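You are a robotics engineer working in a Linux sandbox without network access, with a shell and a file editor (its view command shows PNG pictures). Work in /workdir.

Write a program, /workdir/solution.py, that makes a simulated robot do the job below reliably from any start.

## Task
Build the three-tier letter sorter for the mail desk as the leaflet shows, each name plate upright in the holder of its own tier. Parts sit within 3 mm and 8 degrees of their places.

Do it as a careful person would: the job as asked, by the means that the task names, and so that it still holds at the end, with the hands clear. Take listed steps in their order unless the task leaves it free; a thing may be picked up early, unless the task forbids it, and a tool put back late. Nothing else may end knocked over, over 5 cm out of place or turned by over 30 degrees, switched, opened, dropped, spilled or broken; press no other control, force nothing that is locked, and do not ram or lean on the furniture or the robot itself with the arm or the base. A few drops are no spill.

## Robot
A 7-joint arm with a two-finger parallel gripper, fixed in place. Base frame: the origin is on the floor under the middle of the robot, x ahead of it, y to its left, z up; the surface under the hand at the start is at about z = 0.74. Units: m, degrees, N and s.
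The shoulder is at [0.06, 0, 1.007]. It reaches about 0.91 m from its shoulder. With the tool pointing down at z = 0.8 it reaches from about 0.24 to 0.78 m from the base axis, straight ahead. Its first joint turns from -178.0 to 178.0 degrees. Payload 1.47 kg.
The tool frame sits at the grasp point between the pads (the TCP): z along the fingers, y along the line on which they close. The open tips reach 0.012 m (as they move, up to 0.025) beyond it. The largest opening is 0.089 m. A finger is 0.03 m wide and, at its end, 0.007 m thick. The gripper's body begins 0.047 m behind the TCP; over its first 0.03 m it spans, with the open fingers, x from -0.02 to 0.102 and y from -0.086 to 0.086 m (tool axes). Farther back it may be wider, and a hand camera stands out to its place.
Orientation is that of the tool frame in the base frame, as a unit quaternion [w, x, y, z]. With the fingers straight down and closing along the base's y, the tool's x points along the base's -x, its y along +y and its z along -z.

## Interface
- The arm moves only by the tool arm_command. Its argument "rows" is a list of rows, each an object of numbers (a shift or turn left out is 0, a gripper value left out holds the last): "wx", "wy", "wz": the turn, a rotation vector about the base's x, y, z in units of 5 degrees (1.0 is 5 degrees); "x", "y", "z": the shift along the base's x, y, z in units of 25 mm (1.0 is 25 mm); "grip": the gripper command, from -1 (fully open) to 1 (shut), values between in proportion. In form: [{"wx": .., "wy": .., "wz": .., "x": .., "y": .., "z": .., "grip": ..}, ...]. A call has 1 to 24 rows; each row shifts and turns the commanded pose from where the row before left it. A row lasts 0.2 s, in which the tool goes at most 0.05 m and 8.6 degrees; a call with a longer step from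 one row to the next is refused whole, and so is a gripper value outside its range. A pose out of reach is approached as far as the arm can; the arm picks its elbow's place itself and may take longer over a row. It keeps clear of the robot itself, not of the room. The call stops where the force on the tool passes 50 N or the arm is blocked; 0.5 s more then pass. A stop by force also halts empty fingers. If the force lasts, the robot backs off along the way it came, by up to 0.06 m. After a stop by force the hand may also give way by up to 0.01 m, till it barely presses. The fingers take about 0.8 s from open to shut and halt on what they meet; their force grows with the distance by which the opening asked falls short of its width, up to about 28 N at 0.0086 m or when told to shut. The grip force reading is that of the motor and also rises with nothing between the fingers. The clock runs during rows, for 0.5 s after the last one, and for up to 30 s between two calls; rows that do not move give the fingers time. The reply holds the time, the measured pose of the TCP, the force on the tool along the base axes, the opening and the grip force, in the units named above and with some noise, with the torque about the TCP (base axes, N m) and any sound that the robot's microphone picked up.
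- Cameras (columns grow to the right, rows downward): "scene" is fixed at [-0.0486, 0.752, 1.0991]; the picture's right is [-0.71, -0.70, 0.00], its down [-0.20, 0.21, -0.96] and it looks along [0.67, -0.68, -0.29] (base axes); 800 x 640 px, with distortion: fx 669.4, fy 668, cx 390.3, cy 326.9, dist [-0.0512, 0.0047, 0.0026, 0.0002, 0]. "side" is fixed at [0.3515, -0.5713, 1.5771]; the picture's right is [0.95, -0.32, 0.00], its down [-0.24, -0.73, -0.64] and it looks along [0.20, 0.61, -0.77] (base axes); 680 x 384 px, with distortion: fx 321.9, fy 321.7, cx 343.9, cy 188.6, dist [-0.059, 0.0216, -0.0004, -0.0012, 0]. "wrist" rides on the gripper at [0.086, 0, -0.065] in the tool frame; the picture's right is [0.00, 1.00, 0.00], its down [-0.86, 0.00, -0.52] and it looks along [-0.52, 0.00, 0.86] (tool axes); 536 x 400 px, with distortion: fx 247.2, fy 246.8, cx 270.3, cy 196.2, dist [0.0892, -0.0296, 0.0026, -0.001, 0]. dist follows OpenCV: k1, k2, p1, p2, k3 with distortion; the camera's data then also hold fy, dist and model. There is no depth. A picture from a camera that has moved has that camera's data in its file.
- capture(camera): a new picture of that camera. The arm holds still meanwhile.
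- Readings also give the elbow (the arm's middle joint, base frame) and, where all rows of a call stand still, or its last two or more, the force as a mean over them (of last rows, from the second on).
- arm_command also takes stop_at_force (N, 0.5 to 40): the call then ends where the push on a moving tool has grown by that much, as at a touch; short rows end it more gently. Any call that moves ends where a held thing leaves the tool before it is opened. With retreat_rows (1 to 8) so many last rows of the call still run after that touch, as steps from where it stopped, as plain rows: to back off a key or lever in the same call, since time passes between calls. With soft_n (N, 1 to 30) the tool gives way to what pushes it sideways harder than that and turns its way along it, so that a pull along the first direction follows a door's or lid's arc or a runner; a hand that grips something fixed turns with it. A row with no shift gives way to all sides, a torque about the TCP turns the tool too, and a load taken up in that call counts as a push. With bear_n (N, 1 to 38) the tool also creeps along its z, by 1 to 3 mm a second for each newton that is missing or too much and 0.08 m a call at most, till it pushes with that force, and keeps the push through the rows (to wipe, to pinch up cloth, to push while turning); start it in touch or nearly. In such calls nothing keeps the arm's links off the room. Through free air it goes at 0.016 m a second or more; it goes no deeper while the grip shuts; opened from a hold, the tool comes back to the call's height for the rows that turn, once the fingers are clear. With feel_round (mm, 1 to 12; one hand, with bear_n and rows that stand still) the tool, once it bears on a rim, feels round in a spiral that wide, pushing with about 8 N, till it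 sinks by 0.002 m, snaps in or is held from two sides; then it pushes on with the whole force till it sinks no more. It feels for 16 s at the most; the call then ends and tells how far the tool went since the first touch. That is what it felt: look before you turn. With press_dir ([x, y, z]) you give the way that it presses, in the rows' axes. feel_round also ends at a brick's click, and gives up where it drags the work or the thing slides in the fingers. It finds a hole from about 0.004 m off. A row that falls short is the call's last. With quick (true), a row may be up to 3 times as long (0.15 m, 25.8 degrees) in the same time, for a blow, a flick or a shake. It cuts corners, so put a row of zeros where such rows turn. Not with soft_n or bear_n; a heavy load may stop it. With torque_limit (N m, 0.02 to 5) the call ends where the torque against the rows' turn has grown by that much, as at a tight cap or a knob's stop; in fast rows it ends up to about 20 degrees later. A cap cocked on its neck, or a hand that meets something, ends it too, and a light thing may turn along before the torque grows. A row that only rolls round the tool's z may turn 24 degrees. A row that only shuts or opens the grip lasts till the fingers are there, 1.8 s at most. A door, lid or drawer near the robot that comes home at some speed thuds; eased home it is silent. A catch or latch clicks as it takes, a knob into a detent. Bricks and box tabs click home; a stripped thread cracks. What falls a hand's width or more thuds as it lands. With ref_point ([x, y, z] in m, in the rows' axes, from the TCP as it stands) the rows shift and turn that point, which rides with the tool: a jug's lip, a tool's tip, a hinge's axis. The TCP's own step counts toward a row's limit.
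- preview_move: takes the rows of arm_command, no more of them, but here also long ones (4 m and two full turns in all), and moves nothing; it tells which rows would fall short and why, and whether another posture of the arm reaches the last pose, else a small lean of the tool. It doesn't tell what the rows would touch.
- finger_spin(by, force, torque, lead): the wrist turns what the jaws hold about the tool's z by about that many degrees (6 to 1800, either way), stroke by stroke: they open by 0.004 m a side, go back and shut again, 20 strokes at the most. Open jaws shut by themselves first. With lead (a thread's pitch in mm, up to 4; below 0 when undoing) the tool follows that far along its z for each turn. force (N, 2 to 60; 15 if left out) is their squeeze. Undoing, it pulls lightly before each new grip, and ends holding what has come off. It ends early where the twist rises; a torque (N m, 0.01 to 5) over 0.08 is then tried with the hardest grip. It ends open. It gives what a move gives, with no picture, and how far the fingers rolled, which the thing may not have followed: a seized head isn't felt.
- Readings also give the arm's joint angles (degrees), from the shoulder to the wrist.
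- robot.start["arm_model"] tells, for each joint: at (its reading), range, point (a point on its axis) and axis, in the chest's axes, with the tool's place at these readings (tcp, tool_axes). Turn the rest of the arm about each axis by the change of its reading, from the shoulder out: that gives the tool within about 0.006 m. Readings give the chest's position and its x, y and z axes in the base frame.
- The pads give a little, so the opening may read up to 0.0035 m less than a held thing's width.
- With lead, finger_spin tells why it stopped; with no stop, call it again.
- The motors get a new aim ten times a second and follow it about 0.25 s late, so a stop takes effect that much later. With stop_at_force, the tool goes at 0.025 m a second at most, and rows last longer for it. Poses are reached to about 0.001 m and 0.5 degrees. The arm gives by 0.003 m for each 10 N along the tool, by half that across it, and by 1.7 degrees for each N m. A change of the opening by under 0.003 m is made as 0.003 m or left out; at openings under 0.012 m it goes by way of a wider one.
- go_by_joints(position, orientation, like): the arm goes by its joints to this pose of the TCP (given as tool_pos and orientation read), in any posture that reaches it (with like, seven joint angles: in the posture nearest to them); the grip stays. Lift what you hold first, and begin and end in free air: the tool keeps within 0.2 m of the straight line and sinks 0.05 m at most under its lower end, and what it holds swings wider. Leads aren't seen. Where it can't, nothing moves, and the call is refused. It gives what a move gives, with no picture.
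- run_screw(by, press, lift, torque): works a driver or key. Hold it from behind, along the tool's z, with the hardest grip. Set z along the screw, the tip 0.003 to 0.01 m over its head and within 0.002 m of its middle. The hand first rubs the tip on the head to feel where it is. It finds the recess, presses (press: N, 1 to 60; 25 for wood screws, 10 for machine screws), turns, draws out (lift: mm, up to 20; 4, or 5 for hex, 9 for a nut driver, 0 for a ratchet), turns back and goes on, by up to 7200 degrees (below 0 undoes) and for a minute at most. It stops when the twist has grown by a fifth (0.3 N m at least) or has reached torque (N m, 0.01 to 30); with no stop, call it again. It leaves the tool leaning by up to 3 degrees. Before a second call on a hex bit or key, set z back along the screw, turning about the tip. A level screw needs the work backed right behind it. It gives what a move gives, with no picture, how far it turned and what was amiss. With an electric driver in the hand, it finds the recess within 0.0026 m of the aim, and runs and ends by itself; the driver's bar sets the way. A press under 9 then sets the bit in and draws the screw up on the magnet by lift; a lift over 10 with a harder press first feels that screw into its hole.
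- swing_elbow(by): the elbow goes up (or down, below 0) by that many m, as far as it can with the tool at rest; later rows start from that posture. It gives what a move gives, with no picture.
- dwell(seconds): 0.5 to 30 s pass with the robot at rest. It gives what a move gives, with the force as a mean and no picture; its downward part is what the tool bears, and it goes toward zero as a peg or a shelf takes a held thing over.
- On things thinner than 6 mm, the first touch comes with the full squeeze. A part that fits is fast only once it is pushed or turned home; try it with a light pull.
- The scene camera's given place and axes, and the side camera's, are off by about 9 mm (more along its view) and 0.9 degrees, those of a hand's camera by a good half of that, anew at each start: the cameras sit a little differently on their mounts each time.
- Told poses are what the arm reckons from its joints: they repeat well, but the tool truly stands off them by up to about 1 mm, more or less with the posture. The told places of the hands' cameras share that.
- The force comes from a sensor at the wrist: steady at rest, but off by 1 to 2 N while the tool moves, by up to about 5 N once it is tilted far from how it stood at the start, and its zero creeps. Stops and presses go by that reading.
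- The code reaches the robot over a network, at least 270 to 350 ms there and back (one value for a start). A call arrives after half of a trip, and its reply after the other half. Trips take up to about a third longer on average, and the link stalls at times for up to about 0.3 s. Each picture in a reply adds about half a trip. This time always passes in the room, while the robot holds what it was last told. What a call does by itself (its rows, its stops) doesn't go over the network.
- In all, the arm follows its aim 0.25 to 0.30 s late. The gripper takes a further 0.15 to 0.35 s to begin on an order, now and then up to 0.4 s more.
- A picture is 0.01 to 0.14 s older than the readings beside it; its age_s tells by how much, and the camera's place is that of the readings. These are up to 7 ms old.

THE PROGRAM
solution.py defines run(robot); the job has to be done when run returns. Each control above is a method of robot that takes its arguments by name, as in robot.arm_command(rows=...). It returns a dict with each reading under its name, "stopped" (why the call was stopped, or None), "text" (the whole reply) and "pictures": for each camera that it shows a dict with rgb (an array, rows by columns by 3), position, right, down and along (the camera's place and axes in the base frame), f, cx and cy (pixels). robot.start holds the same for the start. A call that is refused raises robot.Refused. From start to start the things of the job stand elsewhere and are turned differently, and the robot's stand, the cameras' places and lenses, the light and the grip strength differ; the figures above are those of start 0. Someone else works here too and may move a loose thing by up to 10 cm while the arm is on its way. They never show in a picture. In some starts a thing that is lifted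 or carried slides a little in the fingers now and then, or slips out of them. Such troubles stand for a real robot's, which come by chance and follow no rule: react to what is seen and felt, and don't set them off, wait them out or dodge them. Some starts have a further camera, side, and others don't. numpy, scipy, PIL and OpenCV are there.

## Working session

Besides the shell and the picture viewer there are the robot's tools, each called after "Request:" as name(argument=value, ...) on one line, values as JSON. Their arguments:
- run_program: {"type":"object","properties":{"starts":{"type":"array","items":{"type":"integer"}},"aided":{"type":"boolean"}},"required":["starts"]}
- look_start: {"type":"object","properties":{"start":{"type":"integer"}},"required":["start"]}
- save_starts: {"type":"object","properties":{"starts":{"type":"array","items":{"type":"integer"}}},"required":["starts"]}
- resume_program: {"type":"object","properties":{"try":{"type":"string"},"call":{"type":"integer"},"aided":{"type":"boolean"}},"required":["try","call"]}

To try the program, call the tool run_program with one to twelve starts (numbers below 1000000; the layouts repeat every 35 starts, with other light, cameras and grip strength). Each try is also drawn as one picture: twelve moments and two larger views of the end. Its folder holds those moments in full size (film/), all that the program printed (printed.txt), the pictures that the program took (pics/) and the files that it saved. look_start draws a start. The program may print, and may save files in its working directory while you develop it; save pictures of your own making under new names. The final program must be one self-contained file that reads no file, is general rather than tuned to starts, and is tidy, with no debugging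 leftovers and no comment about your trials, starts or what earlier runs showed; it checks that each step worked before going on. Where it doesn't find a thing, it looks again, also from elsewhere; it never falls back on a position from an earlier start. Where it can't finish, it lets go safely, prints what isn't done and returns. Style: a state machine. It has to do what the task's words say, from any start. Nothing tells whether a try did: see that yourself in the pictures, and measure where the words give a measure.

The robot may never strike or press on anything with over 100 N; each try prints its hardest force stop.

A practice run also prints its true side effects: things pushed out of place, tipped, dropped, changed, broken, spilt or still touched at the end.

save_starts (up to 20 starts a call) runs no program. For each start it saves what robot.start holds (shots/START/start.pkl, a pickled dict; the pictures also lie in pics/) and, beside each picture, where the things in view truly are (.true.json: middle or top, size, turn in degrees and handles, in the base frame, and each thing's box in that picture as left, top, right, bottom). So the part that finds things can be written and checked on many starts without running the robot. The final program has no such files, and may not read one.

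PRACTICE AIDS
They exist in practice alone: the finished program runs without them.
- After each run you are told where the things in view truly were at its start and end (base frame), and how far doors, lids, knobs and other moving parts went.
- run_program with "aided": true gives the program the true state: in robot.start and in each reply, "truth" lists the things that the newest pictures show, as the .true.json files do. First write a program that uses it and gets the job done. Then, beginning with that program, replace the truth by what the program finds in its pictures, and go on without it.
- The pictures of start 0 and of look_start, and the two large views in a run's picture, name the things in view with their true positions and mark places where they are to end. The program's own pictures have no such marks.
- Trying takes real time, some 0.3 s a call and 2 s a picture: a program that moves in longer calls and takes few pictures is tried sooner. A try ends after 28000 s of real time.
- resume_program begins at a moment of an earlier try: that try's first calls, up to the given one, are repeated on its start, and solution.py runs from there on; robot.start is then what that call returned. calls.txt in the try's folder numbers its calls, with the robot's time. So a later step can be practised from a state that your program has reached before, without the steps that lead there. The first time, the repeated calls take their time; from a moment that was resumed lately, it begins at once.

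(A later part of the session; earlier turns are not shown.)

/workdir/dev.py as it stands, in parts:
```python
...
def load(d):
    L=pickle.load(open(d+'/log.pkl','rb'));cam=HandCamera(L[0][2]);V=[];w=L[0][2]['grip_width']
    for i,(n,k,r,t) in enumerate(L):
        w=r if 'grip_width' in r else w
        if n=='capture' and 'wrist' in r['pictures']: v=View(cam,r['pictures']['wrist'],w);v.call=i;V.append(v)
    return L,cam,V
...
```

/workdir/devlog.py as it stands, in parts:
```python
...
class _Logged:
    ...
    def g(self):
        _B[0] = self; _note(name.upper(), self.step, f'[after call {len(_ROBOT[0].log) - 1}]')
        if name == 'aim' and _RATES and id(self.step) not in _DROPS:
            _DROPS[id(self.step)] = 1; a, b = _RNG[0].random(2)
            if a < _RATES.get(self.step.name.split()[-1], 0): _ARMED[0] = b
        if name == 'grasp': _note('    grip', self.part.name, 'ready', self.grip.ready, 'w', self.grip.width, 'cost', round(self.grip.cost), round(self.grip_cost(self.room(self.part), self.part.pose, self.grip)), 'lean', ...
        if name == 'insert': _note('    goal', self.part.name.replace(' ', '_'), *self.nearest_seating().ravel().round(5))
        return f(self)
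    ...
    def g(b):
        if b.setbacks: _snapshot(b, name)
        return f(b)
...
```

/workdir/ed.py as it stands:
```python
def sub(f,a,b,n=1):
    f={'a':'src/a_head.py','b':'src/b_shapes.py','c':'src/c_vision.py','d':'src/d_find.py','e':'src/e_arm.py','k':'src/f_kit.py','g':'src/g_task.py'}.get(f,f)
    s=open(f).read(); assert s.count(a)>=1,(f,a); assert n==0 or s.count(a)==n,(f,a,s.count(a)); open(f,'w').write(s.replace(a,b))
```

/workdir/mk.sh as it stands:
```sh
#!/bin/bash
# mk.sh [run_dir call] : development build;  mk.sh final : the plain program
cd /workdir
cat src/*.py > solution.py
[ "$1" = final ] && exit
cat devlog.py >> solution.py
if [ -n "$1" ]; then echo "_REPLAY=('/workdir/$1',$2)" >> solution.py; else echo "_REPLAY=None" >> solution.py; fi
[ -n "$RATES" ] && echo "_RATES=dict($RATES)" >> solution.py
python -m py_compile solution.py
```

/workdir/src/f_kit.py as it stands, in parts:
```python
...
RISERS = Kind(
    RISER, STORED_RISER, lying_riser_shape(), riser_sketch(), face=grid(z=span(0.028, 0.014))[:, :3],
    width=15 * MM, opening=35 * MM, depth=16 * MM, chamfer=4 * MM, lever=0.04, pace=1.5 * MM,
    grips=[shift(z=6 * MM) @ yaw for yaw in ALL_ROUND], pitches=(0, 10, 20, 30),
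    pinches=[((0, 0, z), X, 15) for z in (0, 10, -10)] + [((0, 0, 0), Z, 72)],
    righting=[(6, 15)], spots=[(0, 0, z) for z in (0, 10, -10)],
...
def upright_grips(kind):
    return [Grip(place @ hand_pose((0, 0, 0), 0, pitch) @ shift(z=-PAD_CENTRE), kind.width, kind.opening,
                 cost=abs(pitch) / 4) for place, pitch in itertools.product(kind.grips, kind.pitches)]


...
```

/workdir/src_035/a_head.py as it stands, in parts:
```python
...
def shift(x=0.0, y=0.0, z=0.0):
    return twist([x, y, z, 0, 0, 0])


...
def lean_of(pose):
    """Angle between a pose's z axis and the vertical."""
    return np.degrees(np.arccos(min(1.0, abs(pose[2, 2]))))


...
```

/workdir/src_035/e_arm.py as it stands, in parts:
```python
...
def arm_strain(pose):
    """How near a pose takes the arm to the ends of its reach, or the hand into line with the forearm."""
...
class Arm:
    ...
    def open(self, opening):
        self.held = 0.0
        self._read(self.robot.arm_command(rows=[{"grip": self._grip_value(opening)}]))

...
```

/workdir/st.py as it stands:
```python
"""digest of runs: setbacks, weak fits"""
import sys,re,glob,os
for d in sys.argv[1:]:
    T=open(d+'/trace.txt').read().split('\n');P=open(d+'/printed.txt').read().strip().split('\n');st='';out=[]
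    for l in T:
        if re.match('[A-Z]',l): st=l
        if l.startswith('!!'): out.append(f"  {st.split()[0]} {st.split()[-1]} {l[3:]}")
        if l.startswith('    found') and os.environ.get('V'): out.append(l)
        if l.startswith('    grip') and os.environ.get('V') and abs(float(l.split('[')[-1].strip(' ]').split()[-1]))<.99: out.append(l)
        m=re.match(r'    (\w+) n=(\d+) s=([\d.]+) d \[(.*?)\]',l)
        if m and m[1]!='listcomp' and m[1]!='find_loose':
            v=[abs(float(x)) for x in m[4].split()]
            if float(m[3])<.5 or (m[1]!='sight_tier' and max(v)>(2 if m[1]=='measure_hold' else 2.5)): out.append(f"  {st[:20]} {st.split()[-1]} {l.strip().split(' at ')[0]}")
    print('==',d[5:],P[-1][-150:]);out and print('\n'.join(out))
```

```bash
cd /workdir && ls shots | wc -l && ls shots/0 shots/0/pics && python - <<'E'
import json,glob,numpy as np
res=[]
for d in glob.glob('shots/*'):
    m=0
    for f in glob.glob(d+'/pics/*.true.json'):
        T=json.load(open(f))
        T=T if isinstance(T,list) else T.get('things',T)
        for t in T:
            p=t.get('middle') or t.get('top')
            if p and any(k in t['name'] for k in('riser','plate','hoop','tier')):
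                r=np.hypot(p[0]-.06,p[1]); 
                if r>m: m=r;w=(t['name'],p)
    res.append((round(m,3),d,w))
for r in sorted(res)[::-1][:10]: print(r)
E
grep -n "def arm_strain" -A22 src/e_arm.py; V=1 python st.py runs/036_* | head -60
```

```text
35
shots/0:
pics
start.pkl

shots/0/pics:
000_scene.json
000_scene.png
000_scene.true.json
000_side.json
000_side.png
000_side.true.json
000_wrist.json
000_wrist.png
000_wrist.true.json
20:def arm_strain(pose):
21-    """How near a pose takes the arm to the ends of its reach, or the hand into line with the forearm."""
22-    axis = pose[:3, 2]
23-    flange = pose[:3, 3] - HAND_LENGTH * axis - SHOULDER
24-    wrist = flange - WRIST_OFFSET * square_to(flange - 0.15 * Z, axis)
25-    distance = np.linalg.norm(wrist)
26-    cosine = np.clip((FOREARM ** 2 + distance ** 2 - UPPER_ARM ** 2) / (2 * FOREARM * distance), -1, 1)
27-    droop = np.degrees(np.arccos(cosine) - np.arcsin(wrist[2] / distance)) + FOREARM_KINK
28-    _, aside, up = axis @ (turn(z=heading(wrist)) @ turn(y=droop))[:3, :3]
29-    beyond_comfort = max(0, distance - 0.61, 0.16 - distance)
30-    return (beyond_comfort / (3 * MM)) ** 2 + 600 * max(0, 0.42 - np.hypot(aside, min(up, 0)))
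31-
32-
33-def blend(start, goal, share):
34-    """A pose between two others, on a way that neither winds the wrist past its ends nor flips it over."""
35-    position = start[:3, 3] + share * (goal[:3, 3] - start[:3, 3])
36-    swing = wrist_turn(goal) - wrist_turn(start)
37-    first, last = (untwist(inv(hand_pose(pose[:3, 3], yaw_of(pose))) @ pose) for pose in (start, goal))
38-    lean = first + share * (last - first)
39-    if angle_of(lean) > 15:
40-        midway = 4 * share * (1 - share)
41-        lean *= 1 - midway * min(1, abs(swing) / 90) * (1 - 15 / angle_of(lean))
42-    return hand_pose(position, bearing(position) + wrist_turn(start) + share * swing) @ twist(lean)
== 036_start150 The letter sorter is built.
== 036_start151 ot done: riser onto the blue tier; white tier onto the blue tier; green plate onto the white tier; hoop onto the white tier; hoop onto the white tier.
  LOST 53] the red plate has slipped out of the fingers
    found ('[358.3 577.8 761.4]', '[-0. -0.  1.]', 91)
  LOST 167] the yellow plate has slipped out of the fingers
    found ('[402.9 578.2 763.2]', '[0.1 0.  1. ]', 90)
  CHOOSE 235] no riser is known
== 036_start152 The letter sorter is built.
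  INSPECT white tier o 197] refit n=168 s=0.11 d [ 0.6 -0.4 -0.3  0.1 -0.1  0.3]
  INSPECT 197] the white tier is not where it was
    found ('[ 502.3 -288.3  748.2]', '[ 0. -0.  1.]', -3)
== 036_start153 The letter sorter is built.
  VERIFY riser onto th 54] verify n=82 s=0.74 d [-0.8 -1.1  1.1 -0.7  2.8 -0. ]
  AIM blue tier onto t 106] measure_hold n=89 s=0.74 d [ 0.1 -0.1  3.7 -0.6 -0.  -0. ]
  AIM white tier onto  204] measure_hold n=91 s=0.77 d [-0.1  0.2  4.5  0.7  0.1 -0. ]
  PROBE 260] the hoop did not go in as expected
== 036_start154 The letter sorter is built.
== 036_start155 The letter sorter is built.
== 036_start156 The letter sorter is built.
  AIM riser onto the b 67] measure_hold n=80 s=0.65 d [-0.   0.3  6.  -0.1  0.7  0. ]
== 036_start157 The letter sorter is built.
  LOST 91] the riser has slipped out of the fingers
    found ('[450.5  81.9 751.9]', '[-0.1 -1.   0. ]', -93)
    grip riser ready True w 0.015 cost 0 18 lean 52 part [450.5  81.9 751.7] [-0.1 -1.   0. ]
  AIM white tier onto  217] measure_hold n=81 s=0.75 d [ 0.3 -0.   6.7 -0.6 -2.5  0.1]
  INSPECT hoop onto th 261] refit n=150 s=0.58 d [ 0.3 -4.5 -0.1 -0.   0.  -1.9]Traceback (most recent call last):
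  File "<stdin>", line 13, in <module>
NameError: name 'w' is not defined
```

```bash
cd /workdir && head -c 900 shots/0/pics/000_side.true.json; echo; sed -n 1,20p src/e_arm.py; grep -n "within_reach" src/*.py src_030/*.py
```

```text
{"time_s": 0.0, "things": [{"name": "black letter tier", "centre": [0.586, 0.065, 0.76], "size": [0.207, 0.25, 0.04], "yaw": -92.0, "tilt": 0, "foot_top_z": [0.74, 0.78], "box": [310, 159, 396, 225]}, {"name": "blue letter tier", "centre": [0.573, 0.315, 0.768], "size": [0.207, 0.25, 0.04], "yaw": 91.0, "tilt": 0, "foot_top_z": [0.748, 0.788], "box": [287, 116, 362, 169]}, {"name": "tier riser", "centre": [0.505, 0.488, 0.786], "size": [0.015, 0.015, 0.072], "yaw": -90.0, "tilt": 0, "foot_top_z": [0.75, 0.822], "box": [294, 105, 299, 118]}, {"name": "tier riser", "centre": [0.56, 0.488, 0.786], "size": [0.015, 0.015, 0.072], "yaw": -90.0, "tilt": 0, "foot_top_z": [0.75, 0.822], "box": [308, 103, 312, 116]}, {"name": "tier riser", "centre": [0.615, 0.488, 0.786], "size": [0.015, 0.015, 0.072], "yaw": -90.0, "tilt": 0, "foot_top_z": [0.75, 0.822], "box": [322, 100, 326, 113]}, {"name": "ti
# ---------------------------------------------------------------- the arm

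SHOULDER = np.array([0.06, 0.0, 1.007])
UPPER_ARM, FOREARM = 0.298, 0.351
FOREARM_KINK = 12.7     # between its axis and the line from elbow to wrist
HAND_LENGTH, WRIST_OFFSET = 0.247, 0.076    # from the TCP to the wrist, along the tool and across it
FULL_OPENING = 0.0888
FAST, STEADY, SLOW, CREEP = 45 * MM, 20 * MM, 4 * MM, 1.2 * MM  # the way gone in one row


def bearing(position):
    return np.degrees(np.arctan2(position[1] - SHOULDER[1], position[0] - SHOULDER[0]))


def wrist_turn(pose):
    """Turn of the hand from the middle of the last joint's range."""
    return wrap(yaw_of(pose) - bearing(pose[:3, 3]))


def arm_strain(pose):
src/g_task.py:39:def within_reach(pose):
src/g_task.py:270:            if self.lacking(part.name) and within_reach(part.pose) and not self.room().engulfs(part.hull, 2 * MM):
src/g_task.py:524:            if pose is not None and within_reach(pose):
src_030/g_task.py:37:def within_reach(pose):
src_030/g_task.py:247:            if self.lacking(part.name) and within_reach(part.pose) and not self.room().engulfs(part.hull, 2 * MM):
src_030/g_task.py:489:            if pose is not None and within_reach(pose):
```

```bash
cd /workdir && cat > t31.py <<'E'
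from sn import *
import json
res=[]
for d in glob.glob('shots/*'):
    m=0;lo=9
    for f in glob.glob(d+'/pics/*.true.json'):
        for t in json.load(open(f))['things']:
            p=t.get('centre')
            if p and any(k in t['name'] for k in('riser','plate','hoop','tier')):
                r=np.hypot(p[0]-.06,p[1]); lo=min(lo,r)
                if r>m: m=r;w=(t['name'],p)
    pose=shift(*w[1])
    best=min((round(max(arm_strain(pose@g.hold),arm_strain(shift(z=.06)@pose@g.hold))),round(lean_of(pose@g.hold))) for g in upright_grips(RISERS))
    res.append((round(m,3),round(lo,3),d,w,best))
for r in sorted(res)[::-1][:10]: print(r)
print(min(r[1] for r in res))
for r in (.78,.8,.82,.84,.86,.88,.9):
    pose=shift(.06+r,0,.786)
    print(r,min((round(max(arm_strain(pose@g.hold),arm_strain(shift(z=.06)@pose@g.hold))),round(lean_of(pose@g.hold))) for g in upright_grips(RISERS)))
E
python t31.py
```

```text
(np.float64(0.812), np.float64(0.304), 'shots/11', ('tier riser', [0.62, 0.588, 0.786]), (12, 30))
(np.float64(0.781), np.float64(0.387), 'shots/25', ('tier riser', [0.67, 0.488, 0.786]), (0, 30))
(np.float64(0.781), np.float64(0.387), 'shots/0', ('tier riser', [0.67, 0.488, 0.786]), (0, 30))
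(np.float64(0.778), np.float64(0.258), 'shots/2', ('tier riser', [0.57, 0.588, 0.786]), (0, 30))
(np.float64(0.778), np.float64(0.249), 'shots/15', ('tier riser', [0.57, 0.588, 0.786]), (0, 30))
(np.float64(0.777), np.float64(0.326), 'shots/33', ('tier riser', [0.62, 0.538, 0.786]), (3, 30))
(np.float64(0.751), np.float64(0.412), 'shots/29', ('tier riser', [0.67, 0.438, 0.786]), (0, 20))
(np.float64(0.747), np.float64(0.21), 'shots/13', ('tier riser', [0.52, 0.588, 0.786]), (0, 20))
(np.float64(0.743), np.float64(0.343), 'shots/3', ('tier riser', [0.62, 0.488, 0.786]), (0, 20))
(np.float64(0.743), np.float64(0.343), 'shots/23', ('tier riser', [0.62, 0.488, 0.786]), (0, 20))
0.21
0.78 (0, 30)
0.8 (0, 30)
0.82 (24, 30)
0.84 (132, 30)
0.86 (330, 30)
0.88 (616, 30)
0.9 (991, 30)
```

```bash
cd /workdir && python - <<'E'
from ed import sub
sub('g','SHOULDER) < 0.8\n','SHOULDER) < 0.87\n')
E
./mk.sh && rm -rf src_036 && cp -r src src_036
```

```text
(no output)
```

Request:
run_program(starts=[186,171,172,174,184,183,173,170,169,168,167,166], aided=true)

```text
start 186: the program ran to its end; ended at 751 s after 293 calls; force stops 0; side effects: none; picture: runs/037_start186/film.png
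truly, at the start (base frame, m): black letter tier middle [0.497, 0.161, 0.76], turned -82.0 degrees; blue letter tier middle [0.527, 0.414, 0.768], turned -90.0 degrees; tier riser middle [0.455, 0.588, 0.786], turned -90.0 degrees; tier riser middle [0.51, 0.588, 0.786], turned -90.0 degrees; tier riser middle [0.565, 0.588, 0.786], turned -90.0 degrees; tier riser middle [0.62, 0.588, 0.786], turned -90.0 degrees; carrying hoop middle [0.358, 0.41, 0.781], turned 0.0 degrees; red name plate middle [0.358, 0.578, 0.763], turned -90.0 degrees; yellow name plate middle [0.403, 0.578, 0.763], turned -90.0 degrees; white letter tier middle [0.521, -0.086, 0.768], turned -90.0 degrees; tier riser middle [0.451, -0.26, 0.786], turned -90.0 degrees; tier riser middle [0.506, -0.26, 0.786], turned -90.0 degrees; tier riser middle [0.561, -0.26, 0.786], turned -90.0 degrees; tier riser middle [0.616, -0.259, 0.786], turned -90.0 degrees; carrying hoop middle [0.352, -0.083, 0.781], turned 0.0 degrees; green name plate middle [0.371, -0.251, 0.763], turned -90.0 degrees
truly, at the end (base frame, m): black letter tier middle [0.496, 0.16, 0.76], turned -82.0 degrees; blue letter tier middle [0.497, 0.161, 0.84], turned -82.0 degrees; tier riser middle [0.573, 0.266, 0.8], turned -83.0 degrees; tier riser middle [0.599, 0.08, 0.8], turned -52.0 degrees; tier riser middle [0.404, 0.242, 0.8], turned -143.0 degrees; tier riser middle [0.43, 0.056, 0.8], turned -82.0 degrees; carrying hoop middle [0.516, 0.068, 0.955], turned -82.0 degrees; red name plate middle [0.377, 0.143, 0.759], turned -82.0 degrees; yellow name plate middle [0.379, 0.143, 0.839], turned -82.0 degrees; white letter tier middle [0.498, 0.16, 0.92], turned -82.0 degrees; tier riser middle [0.574, 0.266,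 0.88], turned -21.0 degrees; tier riser middle [0.6, 0.08, 0.88], turned -52.0 degrees; tier riser middle [0.405, 0.243, 0.88], turned -22.0 degrees; tier riser middle [0.431, 0.057, 0.88], turned -51.0 degrees; carrying hoop middle [0.489, 0.254, 0.955], turned 98.0 degrees; green name plate middle [0.378, 0.144, 0.919], turned 98.0 degrees
Setback: the red plate is not seen to be in its seat.
Setback: the hoop did not go in as expected.
The letter sorter is built.

start 171: the program ran to its end; ended at 635 s after 257 calls; force stops 0; side effects: none; picture: runs/037_start171/film.png
truly, at the start (base frame, m): black letter tier middle [0.472, 0.071, 0.76], turned -93.0 degrees; blue letter tier middle [0.477, 0.314, 0.768], turned -90.0 degrees; tier riser middle [0.405, 0.488, 0.786], turned -90.0 degrees; tier riser middle [0.46, 0.488, 0.786], turned -90.0 degrees; tier riser middle [0.515, 0.488, 0.786], turned -90.0 degrees; tier riser middle [0.57, 0.488, 0.786], turned -90.0 degrees; carrying hoop middle [0.308, 0.31, 0.781], turned 0.0 degrees; red name plate middle [0.308, 0.478, 0.763], turned -90.0 degrees; yellow name plate middle [0.353, 0.478, 0.763], turned -90.0 degrees; white letter tier middle [0.477, -0.174, 0.768], turned -90.0 degrees; tier riser middle [0.405, -0.348, 0.786], turned -90.0 degrees; tier riser middle [0.46, -0.348, 0.786], turned -90.0 degrees; tier riser middle [0.515, -0.348, 0.786], turned -90.0 degrees; tier riser middle [0.57, -0.348, 0.786], turned -90.0 degrees; carrying hoop middle [0.308, -0.17, 0.781], turned 0.0 degrees; green name plate middle [0.325, -0.338, 0.763], turned -90.0 degrees
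truly, at the end (base frame, m): black letter tier middle [0.473, 0.071, 0.76], turned -93.0 degrees; blue letter tier middle [0.474, 0.071, 0.84], turned -93.0 degrees; tier riser middle [0.568, 0.16, 0.8], turned -63.0 degrees; tier riser middle [0.558, -0.027, 0.8], turned -123.0 degrees; tier riser middle [0.398, 0.169, 0.8], turned -93.0 degrees; tier riser middle [0.389, -0.019, 0.8], turned 177.0 degrees; carrying hoop middle [0.475, -0.022, 0.955], turned -93.0 degrees; red name plate middle [0.353, 0.078, 0.759], turned -93.0 degrees; yellow name plate middle [0.354, 0.077, 0.839], turned -93.0 degrees; white letter tier middle [0.474, 0.071, 0.92], turned -93.0 degrees; tier riser middle [0.569, 0.161, 0.88], turned -32.0 degrees; tier riser middle [0.559, -0.027, 0.88], turned -63.0 degrees; tier riser middle [0.399, 0.169, 0.88], turned -33.0 degrees; tier riser middle [0.39, -0.019, 0.88], turned -63.0 degrees; carrying hoop middle [0.485, 0.165, 0.955], turned 87.0 degrees; green name plate middle [0.355, 0.078, 0.919], turned 87.0 degrees
The letter sorter is built.

start 172: the program ran to its end; ended at 803 s after 312 calls; force stops 0; side effects: none; picture: runs/037_start172/film.png
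truly, at the start (base frame, m): black letter tier middle [0.53, 0.014, 0.76], turned -88.0 degrees; blue letter tier middle [0.527, 0.264, 0.768], turned -90.0 degrees; tier riser middle [0.455, 0.438, 0.786], turned -90.0 degrees; tier riser middle [0.51, 0.438, 0.786], turned -90.0 degrees; tier riser middle [0.565, 0.438, 0.786], turned -90.0 degrees; tier riser middle [0.62, 0.438, 0.786], turned -90.0 degrees; carrying hoop middle [0.358, 0.26, 0.781], turned 0.0 degrees; red name plate middle [0.358, 0.428, 0.763], turned -90.0 degrees; yellow name plate middle [0.403, 0.428, 0.763], turned -90.0 degrees; white letter tier middle [0.531, -0.225, 0.768], turned -89.0 degrees; tier riser middle [0.463, -0.4, 0.786], turned -89.0 degrees; tier riser middle [0.518, -0.399, 0.786], turned -89.0 degrees; tier riser middle [0.573, -0.398, 0.786], turned -89.0 degrees; tier riser middle [0.628, -0.397, 0.786], turned -89.0 degrees; carrying hoop middle [0.362, -0.225, 0.781], turned 1.0 degrees; green name plate middle [0.383, -0.392, 0.763], turned -89.0 degrees
truly, at the end (base frame, m): black letter tier middle [0.531, 0.014, 0.76], turned -88.0 degrees; blue letter tier middle [0.532, 0.014, 0.84], turned -88.0 degrees; tier riser middle [0.617, 0.111, 0.8], turned -91.0 degrees; tier riser middle [0.625, -0.077, 0.8], turned -178.0 degrees; tier riser middle [0.448, 0.105, 0.8], turned -118.0 degrees; tier riser middle [0.455, -0.083, 0.8], turned 144.0 degrees; carrying hoop middle [0.542, -0.08, 0.955], turned -88.0 degrees; red name plate middle [0.41, 0.01, 0.759], turned 92.0 degrees; yellow name plate middle [0.412, 0.009, 0.839], turned 92.0 degrees; white letter tier middle [0.533, 0.014, 0.92], turned -88.0 degrees; tier riser middle [0.619, 0.111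, 0.88], turned -56.0 degrees; tier riser middle [0.626, -0.077, 0.88], turned -57.0 degrees; tier riser middle [0.449, 0.105, 0.88], turned -56.0 degrees; tier riser middle [0.456, -0.083, 0.88], turned -57.0 degrees; carrying hoop middle [0.534, 0.108, 0.955], turned 93.0 degrees; green name plate middle [0.413, 0.009, 0.919], turned -88.0 degrees
Setback: the riser has slipped out of the fingers.
Setback: the blue tier has slipped out of the fingers.
Setback: the white tier has slipped out of the fingers.
The letter sorter is built.

start 174: the program ran to its end; ended at 674 s after 267 calls; force stops 0; side effects: none; picture: runs/037_start174/film.png
truly, at the start (base frame, m): black letter tier middle [0.437, 0.074, 0.76], turned -88.0 degrees; blue letter tier middle [0.427, 0.314, 0.768], turned -90.0 degrees; tier riser middle [0.355, 0.488, 0.786], turned -90.0 degrees; tier riser middle [0.41, 0.488, 0.786], turned -90.0 degrees; tier riser middle [0.465, 0.488, 0.786], turned -90.0 degrees; tier riser middle [0.52, 0.488, 0.786], turned -90.0 degrees; carrying hoop middle [0.258, 0.31, 0.781], turned 0.0 degrees; red name plate middle [0.258, 0.478, 0.763], turned -90.0 degrees; yellow name plate middle [0.303, 0.478, 0.763], turned -90.0 degrees; white letter tier middle [0.427, -0.174, 0.768], turned -90.0 degrees; tier riser middle [0.355, -0.348, 0.786], turned -90.0 degrees; tier riser middle [0.41, -0.348, 0.786], turned -90.0 degrees; tier riser middle [0.465, -0.348, 0.786], turned -90.0 degrees; tier riser middle [0.52, -0.348, 0.786], turned -90.0 degrees; carrying hoop middle [0.258, -0.17, 0.781], turned 0.0 degrees; green name plate middle [0.275, -0.338, 0.763], turned -90.0 degrees
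truly, at the end (base frame, m): black letter tier middle [0.437, 0.074, 0.76], turned -88.0 degrees; blue letter tier middle [0.437, 0.074, 0.84], turned -88.0 degrees; tier riser middle [0.523, 0.172, 0.8], turned -88.0 degrees; tier riser middle [0.53, -0.016, 0.8], turned -178.0 degrees; tier riser middle [0.353, 0.165, 0.8], turned -88.0 degrees; tier riser middle [0.361, -0.023, 0.8], turned -148.0 degrees; carrying hoop middle [0.446, -0.019, 0.955], turned -88.0 degrees; red name plate middle [0.316, 0.07, 0.759], turned -88.0 degrees; yellow name plate middle [0.317, 0.069, 0.839], turned -88.0 degrees; white letter tier middle [0.437, 0.074, 0.92], turned -88.0 degrees; tier riser middle [0.524, 0.172, 0.88], turned -27.0 degrees; tier riser middle [0.531, -0.017, 0.88], turned -57.0 degrees; tier riser middle [0.354, 0.165, 0.88], turned -28.0 degrees; tier riser middle [0.361, -0.023, 0.88], turned -57.0 degrees; carrying hoop middle [0.439, 0.168, 0.955], turned 92.0 degrees; green name plate middle [0.318, 0.07, 0.919], turned 92.0 degrees
Setback: the white tier is not where it was.
The letter sorter is built.

start 184: the program ran to its end; ended at 753 s after 298 calls; force stops 0; side effects: none; picture: runs/037_start184/film.png
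truly, at the start (base frame, m): black letter tier middle [0.47, 0.12, 0.76], turned -90.0 degrees; blue letter tier middle [0.475, 0.353, 0.768], turned -89.0 degrees; tier riser middle [0.401, 0.526, 0.786], turned -89.0 degrees; tier riser middle [0.456, 0.526, 0.786], turned -89.0 degrees; tier riser middle [0.511, 0.527, 0.786], turned -89.0 degrees; tier riser middle [0.566, 0.528, 0.786], turned -89.0 degrees; carrying hoop middle [0.306, 0.347, 0.781], turned 1.0 degrees; red name plate middle [0.305, 0.515, 0.763], turned -89.0 degrees; yellow name plate middle [0.35, 0.515, 0.763], turned -89.0 degrees; white letter tier middle [0.47, -0.115, 0.768], turned -87.0 degrees; tier riser middle [0.407, -0.292, 0.786], turned -87.0 degrees; tier riser middle [0.462, -0.289, 0.786], turned -87.0 degrees; tier riser middle [0.517, -0.287, 0.786], turned -87.0 degrees; tier riser middle [0.572, -0.284, 0.786], turned -87.0 degrees; carrying hoop middle [0.301, -0.119, 0.781], turned 3.0 degrees; green name plate middle [0.327, -0.286, 0.763], turned -87.0 degrees
truly, at the end (base frame, m): black letter tier middle [0.47, 0.12, 0.76], turned -90.0 degrees; blue letter tier middle [0.472, 0.12, 0.84], turned -90.0 degrees; tier riser middle [0.561, 0.214, 0.8], turned -90.0 degrees; tier riser middle [0.561, 0.026, 0.8], turned -90.0 degrees; tier riser middle [0.391, 0.215, 0.8], turned -29.0 degrees; tier riser middle [0.391, 0.027, 0.8], turned -90.0 degrees; carrying hoop middle [0.477, 0.027, 0.955], turned -90.0 degrees; red name plate middle [0.351, 0.121, 0.759], turned -90.0 degrees; yellow name plate middle [0.352, 0.12, 0.839], turned -90.0 degrees; white letter tier middle [0.473, 0.12, 0.92], turned -90.0 degrees; tier riser middle [0.563, 0.214,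 0.88], turned -27.0 degrees; tier riser middle [0.562, 0.026, 0.88], turned -57.0 degrees; tier riser middle [0.393, 0.215, 0.88], turned -27.0 degrees; tier riser middle [0.392, 0.027, 0.88], turned -57.0 degrees; carrying hoop middle [0.478, 0.214, 0.955], turned 90.0 degrees; green name plate middle [0.353, 0.122, 0.919], turned 90.0 degrees
Setback: the hoop is not seen to be in its seat.
The letter sorter is built.

start 183: the program ran to its end; ended at 705 s after 287 calls; force stops 0; side effects: none; picture: runs/037_start183/film.png
truly, at the start (base frame, m): black letter tier middle [0.472, 0.009, 0.76], turned -83.0 degrees; blue letter tier middle [0.527, 0.264, 0.768], turned -90.0 degrees; tier riser middle [0.455, 0.438, 0.786], turned -90.0 degrees; tier riser middle [0.51, 0.438, 0.786], turned -90.0 degrees; tier riser middle [0.565, 0.438, 0.786], turned -90.0 degrees; tier riser middle [0.62, 0.438, 0.786], turned -90.0 degrees; carrying hoop middle [0.358, 0.26, 0.781], turned 0.0 degrees; red name plate middle [0.358, 0.428, 0.763], turned -90.0 degrees; yellow name plate middle [0.403, 0.428, 0.763], turned -90.0 degrees; white letter tier middle [0.532, -0.236, 0.768], turned -89.0 degrees; tier riser middle [0.462, -0.411, 0.786], turned -89.0 degrees; tier riser middle [0.517, -0.41, 0.786], turned -89.0 degrees; tier riser middle [0.572, -0.409, 0.786], turned -89.0 degrees; tier riser middle [0.627, -0.408, 0.786], turned -89.0 degrees; carrying hoop middle [0.363, -0.234, 0.781], turned 1.0 degrees; green name plate middle [0.382, -0.402, 0.763], turned -89.0 degrees
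truly, at the end (base frame, m): black letter tier middle [0.472, 0.008, 0.76], turned -83.0 degrees; blue letter tier middle [0.473, 0.008, 0.84], turned -83.0 degrees; tier riser middle [0.55, 0.113, 0.8], turned -113.0 degrees; tier riser middle [0.574, -0.074, 0.8], turned -144.0 degrees; tier riser middle [0.381, 0.091, 0.8], turned -116.0 degrees; tier riser middle [0.405, -0.095, 0.8], turned -173.0 degrees; carrying hoop middle [0.492, -0.085, 0.955], turned -82.0 degrees; red name plate middle [0.353, -0.007, 0.759], turned 97.0 degrees; yellow name plate middle [0.354, -0.008, 0.839], turned 97.0 degrees; white letter tier middle [0.474, 0.008, 0.92], turned -82.0 degrees; tier riser middle [0.551, 0.113, 0.88], turned -52.0 degrees; tier riser middle [0.575, -0.073, 0.88], turned -82.0 degrees; tier riser middle [0.382, 0.091, 0.88], turned -51.0 degrees; tier riser middle [0.406, -0.096, 0.88], turned -82.0 degrees; carrying hoop middle [0.467, 0.101, 0.955], turned 98.0 degrees; green name plate middle [0.355, -0.009, 0.919], turned -83.0 degrees
Setback: the green plate has slipped out of the fingers.
The letter sorter is built.

start 173: the program ran to its end; ended at 656 s after 264 calls; force stops 0; side effects: none; picture: runs/037_start173/film.png
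truly, at the start (base frame, m): black letter tier middle [0.506, 0.117, 0.76], turned 93.0 degrees; blue letter tier middle [0.559, 0.367, 0.768], turned 89.0 degrees; tier riser middle [0.455, 0.538, 0.786], turned -90.0 degrees; tier riser middle [0.51, 0.538, 0.786], turned -90.0 degrees; tier riser middle [0.565, 0.538, 0.786], turned -90.0 degrees; tier riser middle [0.62, 0.538, 0.786], turned -90.0 degrees; carrying hoop middle [0.358, 0.36, 0.781], turned 0.0 degrees; red name plate middle [0.358, 0.528, 0.763], turned -90.0 degrees; yellow name plate middle [0.403, 0.528, 0.763], turned -90.0 degrees; white letter tier middle [0.531, -0.138, 0.768], turned -94.0 degrees; tier riser middle [0.446, -0.306, 0.786], turned -94.0 degrees; tier riser middle [0.501, -0.31, 0.786], turned -94.0 degrees; tier riser middle [0.556, -0.314, 0.786], turned -94.0 degrees; tier riser middle [0.611, -0.318, 0.786], turned -94.0 degrees; carrying hoop middle [0.363, -0.121, 0.781], turned -4.0 degrees; green name plate middle [0.367, -0.29, 0.763], turned -94.0 degrees
truly, at the end (base frame, m): black letter tier middle [0.506, 0.118, 0.76], turned 93.0 degrees; blue letter tier middle [0.507, 0.118, 0.84], turned 93.0 degrees; tier riser middle [0.422, 0.019, 0.8], turned -117.0 degrees; tier riser middle [0.412, 0.206, 0.8], turned -58.0 degrees; tier riser middle [0.592, 0.028, 0.8], turned -177.0 degrees; tier riser middle [0.581, 0.216, 0.8], turned -177.0 degrees; carrying hoop middle [0.498, 0.211, 0.955], turned -87.0 degrees; red name plate middle [0.626, 0.124, 0.759], turned -87.0 degrees; yellow name plate middle [0.628, 0.125, 0.839], turned -87.0 degrees; white letter tier middle [0.508, 0.118, 0.92], turned 93.0 degrees; tier riser middle [0.423, 0.019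, 0.88], turned -61.0 degrees; tier riser middle [0.413, 0.207, 0.88], turned -31.0 degrees; tier riser middle [0.593, 0.029, 0.88], turned -61.0 degrees; carrying hoop middle [0.509, 0.024, 0.955], turned 93.0 degrees; green name plate middle [0.628, 0.125, 0.919], turned 93.0 degrees
The letter sorter is built.

start 170: the program ran to its end; ended at 666 s after 271 calls; force stops 0; side effects: none; picture: runs/037_start170/film.png
truly, at the start (base frame, m): black letter tier middle [0.496, 0.027, 0.76], turned -92.0 degrees; blue letter tier middle [0.527, 0.264, 0.768], turned -90.0 degrees; tier riser middle [0.455, 0.438, 0.786], turned -90.0 degrees; tier riser middle [0.51, 0.438, 0.786], turned -90.0 degrees; tier riser middle [0.565, 0.438, 0.786], turned -90.0 degrees; tier riser middle [0.62, 0.438, 0.786], turned -90.0 degrees; carrying hoop middle [0.358, 0.26, 0.781], turned 0.0 degrees; red name plate middle [0.358, 0.428, 0.763], turned -90.0 degrees; yellow name plate middle [0.403, 0.428, 0.763], turned -90.0 degrees; white letter tier middle [0.527, -0.238, 0.768], turned -93.0 degrees; tier riser middle [0.462, -0.398, 0.786], turned -86.0 degrees; tier riser middle [0.517, -0.395, 0.786], turned -86.0 degrees; tier riser middle [0.572, -0.391, 0.786], turned -86.0 degrees; tier riser middle [0.627, -0.388, 0.786], turned -86.0 degrees; carrying hoop middle [0.354, -0.227, 0.781], turned 4.0 degrees; green name plate middle [0.382, -0.394, 0.763], turned -86.0 degrees
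truly, at the end (base frame, m): black letter tier middle [0.497, 0.027, 0.76], turned -92.0 degrees; blue letter tier middle [0.498, 0.028, 0.84], turned -92.0 degrees; tier riser middle [0.591, 0.118, 0.8], turned -122.0 degrees; tier riser middle [0.585, -0.07, 0.8], turned -123.0 degrees; tier riser middle [0.421, 0.124, 0.8], turned -92.0 degrees; tier riser middle [0.415, -0.064, 0.8], turned -92.0 degrees; carrying hoop middle [0.5, -0.067, 0.955], turned -92.0 degrees; red name plate middle [0.378, 0.032, 0.759], turned -92.0 degrees; yellow name plate middle [0.379, 0.031, 0.839], turned -92.0 degrees; white letter tier middle [0.498, 0.027, 0.92], turned -92.0 degrees; tier riser middle [0.592, 0.118, 0.88], turned -58.0 degrees; tier riser middle [0.585, -0.07, 0.88], turned -58.0 degrees; tier riser middle [0.422, 0.124, 0.88], turned -28.0 degrees; tier riser middle [0.415, -0.064, 0.88], turned -58.0 degrees; carrying hoop middle [0.507, 0.121, 0.955], turned 88.0 degrees; green name plate middle [0.379, 0.031, 0.919], turned 88.0 degrees
Setback: the hoop is not seen to be in its seat.
The letter sorter is built.

start 169: the program ran to its end; ended at 657 s after 261 calls; force stops 0; side effects: none; picture: runs/037_start169/film.png
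truly, at the start (base frame, m): black letter tier middle [0.564, 0.005, 0.76], turned -90.0 degrees; blue letter tier middle [0.577, 0.264, 0.768], turned -90.0 degrees; tier riser middle [0.505, 0.438, 0.786], turned -90.0 degrees; tier riser middle [0.56, 0.438, 0.786], turned -90.0 degrees; tier riser middle [0.615, 0.438, 0.786], turned -90.0 degrees; tier riser middle [0.67, 0.438, 0.786], turned -90.0 degrees; carrying hoop middle [0.408, 0.26, 0.781], turned 0.0 degrees; red name plate middle [0.408, 0.428, 0.763], turned -90.0 degrees; yellow name plate middle [0.453, 0.428, 0.763], turned -90.0 degrees; white letter tier middle [0.577, -0.224, 0.768], turned -90.0 degrees; tier riser middle [0.505, -0.398, 0.786], turned -90.0 degrees; tier riser middle [0.56, -0.398, 0.786], turned -90.0 degrees; tier riser middle [0.615, -0.398, 0.786], turned -90.0 degrees; tier riser middle [0.67, -0.398, 0.786], turned -90.0 degrees; carrying hoop middle [0.408, -0.22, 0.781], turned 0.0 degrees; green name plate middle [0.425, -0.388, 0.763], turned -90.0 degrees
truly, at the end (base frame, m): black letter tier middle [0.564, 0.004, 0.76], turned -90.0 degrees; blue letter tier middle [0.565, 0.004, 0.84], turned -90.0 degrees; tier riser middle [0.654, 0.099, 0.8], turned -91.0 degrees; tier riser middle [0.655, -0.089, 0.8], turned -150.0 degrees; tier riser middle [0.484, 0.098, 0.8], turned -151.0 degrees; tier riser middle [0.485, -0.09, 0.8], turned -180.0 degrees; carrying hoop middle [0.572, -0.09, 0.955], turned -90.0 degrees; red name plate middle [0.444, 0.004, 0.759], turned -89.0 degrees; yellow name plate middle [0.445, 0.004, 0.839], turned -90.0 degrees; white letter tier middle [0.566, 0.004, 0.92], turned -90.0 degrees; tier riser middle [0.655,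 0.099, 0.88], turned -59.0 degrees; tier riser middle [0.656, -0.089, 0.88], turned -60.0 degrees; tier riser middle [0.485, 0.098, 0.88], turned -59.0 degrees; tier riser middle [0.486, -0.09, 0.88], turned -90.0 degrees; carrying hoop middle [0.571, 0.098, 0.955], turned 90.0 degrees; green name plate middle [0.446, 0.004, 0.919], turned 90.0 degrees
The letter sorter is built.

start 168: the program ran to its end; ended at 640 s after 256 calls; force stops 0; side effects: none; picture: runs/037_start168/film.png
truly, at the start (base frame, m): black letter tier middle [0.418, 0.022, 0.76], turned -91.0 degrees; blue letter tier middle [0.427, 0.264, 0.768], turned -90.0 degrees; tier riser middle [0.355, 0.438, 0.786], turned -90.0 degrees; tier riser middle [0.41, 0.438, 0.786], turned -90.0 degrees; tier riser middle [0.465, 0.438, 0.786], turned -90.0 degrees; tier riser middle [0.52, 0.438, 0.786], turned -90.0 degrees; carrying hoop middle [0.258, 0.26, 0.781], turned 0.0 degrees; red name plate middle [0.258, 0.428, 0.763], turned -90.0 degrees; yellow name plate middle [0.303, 0.428, 0.763], turned -90.0 degrees; white letter tier middle [0.424, -0.236, 0.768], turned -95.0 degrees; tier riser middle [0.338, -0.403, 0.786], turned -95.0 degrees; tier riser middle [0.392, -0.408, 0.786], turned -95.0 degrees; tier riser middle [0.447, -0.412, 0.786], turned -95.0 degrees; tier riser middle [0.502, -0.417, 0.786], turned -95.0 degrees; carrying hoop middle [0.257, -0.217, 0.781], turned -5.0 degrees; green name plate middle [0.259, -0.386, 0.763], turned -95.0 degrees
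truly, at the end (base frame, m): black letter tier middle [0.419, 0.022, 0.76], turned -91.0 degrees; blue letter tier middle [0.419, 0.022, 0.84], turned -91.0 degrees; tier riser middle [0.51, 0.115, 0.8], turned -91.0 degrees; tier riser middle [0.508, -0.073, 0.8], turned -155.0 degrees; tier riser middle [0.34, 0.117, 0.8], turned -91.0 degrees; tier riser middle [0.338, -0.071, 0.8], turned -124.0 degrees; carrying hoop middle [0.424, -0.072, 0.955], turned -91.0 degrees; red name plate middle [0.299, 0.023, 0.759], turned -91.0 degrees; yellow name plate middle [0.3, 0.023, 0.839], turned -91.0 degrees; white letter tier middle [0.42, 0.022, 0.92], turned -91.0 degrees; tier riser middle [0.511, 0.115, 0.88], turned -65.0 degrees; tier riser middle [0.509, -0.073, 0.88], turned -56.0 degrees; tier riser middle [0.341, 0.117, 0.88], turned -35.0 degrees; tier riser middle [0.339, -0.071, 0.88], turned -66.0 degrees; carrying hoop middle [0.427, 0.116, 0.955], turned 89.0 degrees; green name plate middle [0.3, 0.024, 0.919], turned 89.0 degrees
The letter sorter is built.

start 167: the program ran to its end; ended at 619 s after 256 calls; force stops 0; side effects: none; picture: runs/037_start167/film.png
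truly, at the start (base frame, m): black letter tier middle [0.487, 0.121, 0.76], turned -84.0 degrees; blue letter tier middle [0.477, 0.364, 0.768], turned -90.0 degrees; tier riser middle [0.405, 0.538, 0.786], turned -90.0 degrees; tier riser middle [0.46, 0.538, 0.786], turned -90.0 degrees; tier riser middle [0.515, 0.538, 0.786], turned -90.0 degrees; tier riser middle [0.57, 0.538, 0.786], turned -90.0 degrees; carrying hoop middle [0.308, 0.36, 0.781], turned 0.0 degrees; red name plate middle [0.308, 0.528, 0.763], turned -90.0 degrees; yellow name plate middle [0.353, 0.528, 0.763], turned -90.0 degrees; white letter tier middle [0.477, -0.124, 0.768], turned -90.0 degrees; tier riser middle [0.405, -0.298, 0.786], turned -90.0 degrees; tier riser middle [0.46, -0.298, 0.786], turned -90.0 degrees; tier riser middle [0.515, -0.298, 0.786], turned -90.0 degrees; tier riser middle [0.57, -0.298, 0.786], turned -90.0 degrees; carrying hoop middle [0.308, -0.12, 0.781], turned 0.0 degrees; green name plate middle [0.325, -0.288, 0.763], turned -90.0 degrees
truly, at the end (base frame, m): black letter tier middle [0.487, 0.121, 0.76], turned -84.0 degrees; blue letter tier middle [0.488, 0.121, 0.84], turned -84.0 degrees; tier riser middle [0.567, 0.225, 0.8], turned -84.0 degrees; tier riser middle [0.587, 0.038, 0.8], turned -53.0 degrees; tier riser middle [0.398, 0.206, 0.8], turned -144.0 degrees; tier riser middle [0.418, 0.019, 0.8], turned 157.0 degrees; carrying hoop middle [0.505, 0.029, 0.955], turned -84.0 degrees; red name plate middle [0.368, 0.108, 0.759], turned -84.0 degrees; yellow name plate middle [0.369, 0.109, 0.839], turned -84.0 degrees; white letter tier middle [0.489, 0.121, 0.92], turned -84.0 degrees; tier riser middle [0.568, 0.225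, 0.88], turned -23.0 degrees; tier riser middle [0.589, 0.038, 0.88], turned -53.0 degrees; tier riser middle [0.399, 0.206, 0.88], turned -24.0 degrees; tier riser middle [0.42, 0.019, 0.88], turned -54.0 degrees; carrying hoop middle [0.484, 0.215, 0.955], turned 96.0 degrees; green name plate middle [0.37, 0.108, 0.919], turned 96.0 degrees
The letter sorter is built.

start 166: the program ran to its end; ended at 654 s after 268 calls; force stops 0; side effects: none; picture: runs/037_start166/film.png
truly, at the start (base frame, m): black letter tier middle [0.451, 0.128, 0.76], turned -91.0 degrees; blue letter tier middle [0.477, 0.364, 0.768], turned -90.0 degrees; tier riser middle [0.405, 0.538, 0.786], turned -90.0 degrees; tier riser middle [0.46, 0.538, 0.786], turned -90.0 degrees; tier riser middle [0.515, 0.538, 0.786], turned -90.0 degrees; tier riser middle [0.57, 0.538, 0.786], turned -90.0 degrees; carrying hoop middle [0.308, 0.36, 0.781], turned 0.0 degrees; red name plate middle [0.308, 0.528, 0.763], turned -90.0 degrees; yellow name plate middle [0.353, 0.528, 0.763], turned -90.0 degrees; white letter tier middle [0.472, -0.115, 0.768], turned -92.0 degrees; tier riser middle [0.394, -0.287, 0.786], turned -92.0 degrees; tier riser middle [0.449, -0.288, 0.786], turned -92.0 degrees; tier riser middle [0.504, -0.29, 0.786], turned -92.0 degrees; tier riser middle [0.559, -0.292, 0.786], turned -92.0 degrees; carrying hoop middle [0.303, -0.105, 0.781], turned -2.0 degrees; green name plate middle [0.314, -0.274, 0.763], turned -92.0 degrees
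truly, at the end (base frame, m): black letter tier middle [0.452, 0.127, 0.76], turned -91.0 degrees; blue letter tier middle [0.453, 0.127, 0.84], turned -91.0 degrees; tier riser middle [0.544, 0.219, 0.8], turned -92.0 degrees; tier riser middle [0.54, 0.031, 0.8], turned -121.0 degrees; tier riser middle [0.374, 0.223, 0.8], turned -31.0 degrees; tier riser middle [0.37, 0.035, 0.8], turned -91.0 degrees; carrying hoop middle [0.457, 0.033, 0.955], turned -91.0 degrees; red name plate middle [0.332, 0.13, 0.759], turned -91.0 degrees; yellow name plate middle [0.333, 0.13, 0.839], turned -91.0 degrees; white letter tier middle [0.454, 0.127, 0.92], turned -91.0 degrees; tier riser middle [0.545, 0.219, 0.88], turned -32.0 degrees; tier riser middle [0.541, 0.031, 0.88], turned -63.0 degrees; tier riser middle [0.375, 0.223, 0.88], turned -33.0 degrees; tier riser middle [0.371, 0.035, 0.88], turned -63.0 degrees; carrying hoop middle [0.461, 0.22, 0.955], turned 89.0 degrees; green name plate middle [0.334, 0.129, 0.919], turned 89.0 degrees
The letter sorter is built.
```

```bash
cd /workdir; V=1 python st.py runs/037_* | head -80; cat dg.sh
```

```text
== 037_start166 The letter sorter is built.
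  VERIFY hoop onto the 264] verify n=88 s=0.83 d [-0.6 -0.2 -2.7 -0.2  1.  -0.1]
== 037_start167 The letter sorter is built.
== 037_start168 The letter sorter is built.
  AIM riser onto the b 58] measure_hold n=78 s=0.74 d [-0.2  0.2  6.7  0.2  0.5  0. ]
== 037_start169 The letter sorter is built.
== 037_start170 The letter sorter is built.
  VERIFY riser onto th 193] verify n=68 s=0.78 d [-0.9 -0.1 -3.2 -0.3 -1.1 -0. ]
  VERIFY 261] the hoop is not seen to be in its seat
    found ('[500.1 -67.  923.7]', '[ 0. -0.  1.]', -2)
== 037_start171 The letter sorter is built.
== 037_start172 The letter sorter is built.
  LOST 96] the riser has slipped out of the fingers
    found ('[505.8  -5.5 751.7]', '[ 0.1 -1.   0. ]', -86)
    grip riser ready True w 0.015 cost 0 7 lean 52 part [505.8  -5.5 751.8] [ 0.1 -1.   0. ]
  LOST 131] the blue tier has slipped out of the fingers
    found ('[534.4 259.9 747.8]', '[-0. -0.  1.]', 0)
  LOST 237] the white tier has slipped out of the fingers
    found ('[ 538.5 -230.1  748.1]', '[0. 0. 1.]', 1)
== 037_start173 The letter sorter is built.
== 037_start174 The letter sorter is built.
  INSPECT white tier o 194] refit n=206 s=0.18 d [ 0.  -0.2  0.   0.1  0.   0.1]
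  INSPECT 194] the white tier is not where it was
    found ('[ 425.6 -232.3  748.1]', '[0. 0. 1.]', -1)
== 037_start183 The letter sorter is built.
  LOST 229] the green plate has slipped out of the fingers
    found ('[ 382.7 -401.3  762.3]', '[-0. -0.  1.]', 91)
== 037_start184 The letter sorter is built.
  VERIFY 273] the hoop is not seen to be in its seat
    found ('[478.4 213.4 924.3]', '[0. 0. 1.]', -1)
== 037_start186 The letter sorter is built.
  VERIFY 44] the red plate is not seen to be in its seat
    found ('[377.3 143.4 759.5]', '[-0. -0.  1.]', 98)
  PROBE 259] the hoop did not go in as expected
  VERIFY hoop onto the 289] verify n=89 s=0.85 d [-0.7  0.  -2.6 -0.1  1.3 -0.1]
grep -v "capture\|follow_stack\|goal\|find_loose" runs/$1/trace.txt | awk '/^[A-Z]/{p=0} /^('"${2:-DRAG}"')/{p=1} p||!/#|^[A-Z]/' | cut -c1-140
```

```bash
cd /workdir && for r in 037_start170:261 037_start184:273 037_start186:44; do d=${r%:*}; c=${r#*:}; echo == $r; grep -n "call $c\]" runs/$d/trace.txt; awk -v c="call $c]" 'index($0,c)&&/^VERIFY/{p=1} p{print; if(++n>5) exit}' runs/$d/trace.txt | cut -c1-170; done; echo; grep -B14 "^PROBE" runs/037_start186/trace.txt | cut -c1-170;  grep -B14 "^PROBE" runs/036_start153/trace.txt | cut -c1-170; grep -h "verify n" runs/03[67]_*/trace.txt | awk '{for(i=1;i<=NF;i++) if($i~/^s=/) print substr($i,3)}' | sort -n | head -20 | xargs
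```

```text
== 037_start170:261
478:VERIFY hoop onto the white tier [after call 261]
VERIFY hoop onto the white tier [after call 261]
  #262 capture
    verify n=100 s=0.73 d [-0.2 -1.   1.4 -1.  -1.   0.3] at [500.2 -67.8 925.6] -1.7
!! the hoop is not seen to be in its seat
SEARCH hoop onto the white tier [after call 262]
  #263 arm_c 21 t 636.6 [ 494.2  -81.1 1089.3] F [0.2, 0.1, 0.4] w 88.8 j3 11.8 
== 037_start184:273
484:VERIFY hoop onto the white tier [after call 273]
VERIFY hoop onto the white tier [after call 273]
  #274 capture
    verify n=73 s=0.61 d [-0.3 -0.6 -0.5 -0.   0.8  0.4] at [477.7 213.9 924. ] -0.1
!! the hoop is not seen to be in its seat
SEARCH hoop onto the white tier [after call 274]
  #275 arm_c 16 t 688.6 [ 480.1  200.1 1088.3] F [-0.4, 0.0, 0.0] w 88.4 j3 34.9 
== 037_start186:44
65:VERIFY red plate onto the black tier [after call 44]
VERIFY red plate onto the black tier [after call 44]
  #45 capture
    verify n=67 s=0.87 d [-0.6  0.2  2.2 -0.  -1.3  0.3] at [377.4 144.6 761.3] 97.9
!! the red plate is not seen to be in its seat
SEARCH red plate onto the black tier [after call 45]
  #46 arm_c 24 t 130.4 [378.  132.4 908.8] F [0.1, 0.0, 0.4] w 88.8 j3 51.5 

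AIM hoop onto the white tier [after call 250]
  #251 arm_c 20 t 651.4 [ 493.6  223.1 1032.5] F [0.0, -0.8, -0.4] w 7.8 j3 33.1 
  #252 capture
    measure_hold n=64 s=0.80 d [-0.   0.3 -0.   0.9 -0.1  0. ] at [494.  223.8 961.9] 7.7
    refit n=244 s=0.80 d [ 0.2 -0.1 -0.   0.1 -0.  -0. ] at [502.8 161.  900.4] 7.9
INSERT hoop onto the white tier [after call 252]
    goal hoop 0.99032 0.13878 0.00103 0.48913 0.13878 -0.99022 -0.01442 0.25419 -0.00098 0.01443 -0.9999 0.99518 0.0 0.0 0.0 1.0
  #253 arm_c 5 t 654.1 [ 489.4  254.8 1025.7] F [0.3, -0.5, -0.3] w 7.8 j3 34.9 
  #254 arm_c 10 t 657.0 [ 488.8  253.5 1013.9] F [0.3, -0.7, -0.6] w 7.8 j3 34.7 
  #255 arm_c 2 t 658.3 [ 488.9  253.5 1014. ] F [0.4, -0.8, -0.5] w 7.8 j3 34.7 
  #256 arm_c 2 t 659.7 [ 489.4  254.4 1013.4] F [0.4, -0.6, -0.6] w 7.8 j3 34.8 
  #257 arm_c 24 t 665.4 [ 490.   254.3 1006.8] F [0.1, -0.5, -0.4] w 7.8 j3 34.6 
  #258 arm_c 3 t 667.0 [ 489.2  255.  1005.5] F [0.2, -0.6, -0.4] w 7.8 j3 34.7 
  #259 arm_c 14 t 671.0 [489.5 254.7 990.2] F [0.2, -0.7, 0.4] w 7.8 j3 34.5 stopped in row 14: the force on the tool changed by as much as was ask
PROBE hoop onto the white tier [after call 259]
  #252 arm_c 4 t 621.6 [258.1 -72.6 845.9] F [-0.9, 0.2, -0.4] w 7.7 j3 -12.8 
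AIM hoop onto the white tier [after call 252]
  #253 arm_c 24 t 627.4 [ 344.6  242.6 1032.8] F [-0.6, 0.3, 0.1] w 7.7 j3 13.2 
  #254 arm_c 1 t 628.4 [ 344.6  242.4 1032.9] F [-0.6, 0.3, -0.2] w 7.7 j3 13.2 
  #255 capture
    measure_hold n=72 s=0.83 d [-0.3  0.2 -0.1  0.7 -0.1 -0.1] at [342.3 242.9 962.4] 3.1
    refit n=260 s=0.76 d [-0.6  0.3  0.4  0.1  0.   0.3] at [347.5 178.1 900.4] -176.4
INSERT hoop onto the white tier [after call 255]
    goal hoop 0.98364 0.0622 -0.16908 0.34385 0.05895 -0.99797 -0.02419 0.27247 -0.17024 0.01383 -0.98531 0.99473 0.0 0.0 0.0 1.0
  #256 arm_c 4 t 630.7 [ 343.9  272.1 1025.6] F [-0.4, 0.0, 0.2] w 7.7 j3 15.7 
  #257 arm_c 10 t 633.5 [ 343.8  272.2 1012.8] F [-0.3, 0.1, 0.0] w 7.7 j3 16.0 
  #258 arm_c 24 t 639.2 [ 344.9  271.8 1005.5] F [-0.8, 0.0, 0.1] w 7.7 j3 16.0 
  #259 arm_c 2 t 640.4 [ 343.7  271.4 1005.4] F [-0.6, 0.1, -0.5] w 7.7 j3 16.0 
  #260 arm_c 14 t 644.0 [343.9 272.2 990.9] F [-1.2, 0.5, 0.7] w 7.7 j3 16.3 stopped in row 13: the force on the tool changed by as much as was ask
PROBE hoop onto the white tier [after call 260]
0.60 0.61 0.61 0.61 0.62 0.63 0.63 0.64 0.64 0.65 0.65 0.65 0.66 0.66 0.66 0.66 0.67 0.67 0.68 0.68
```

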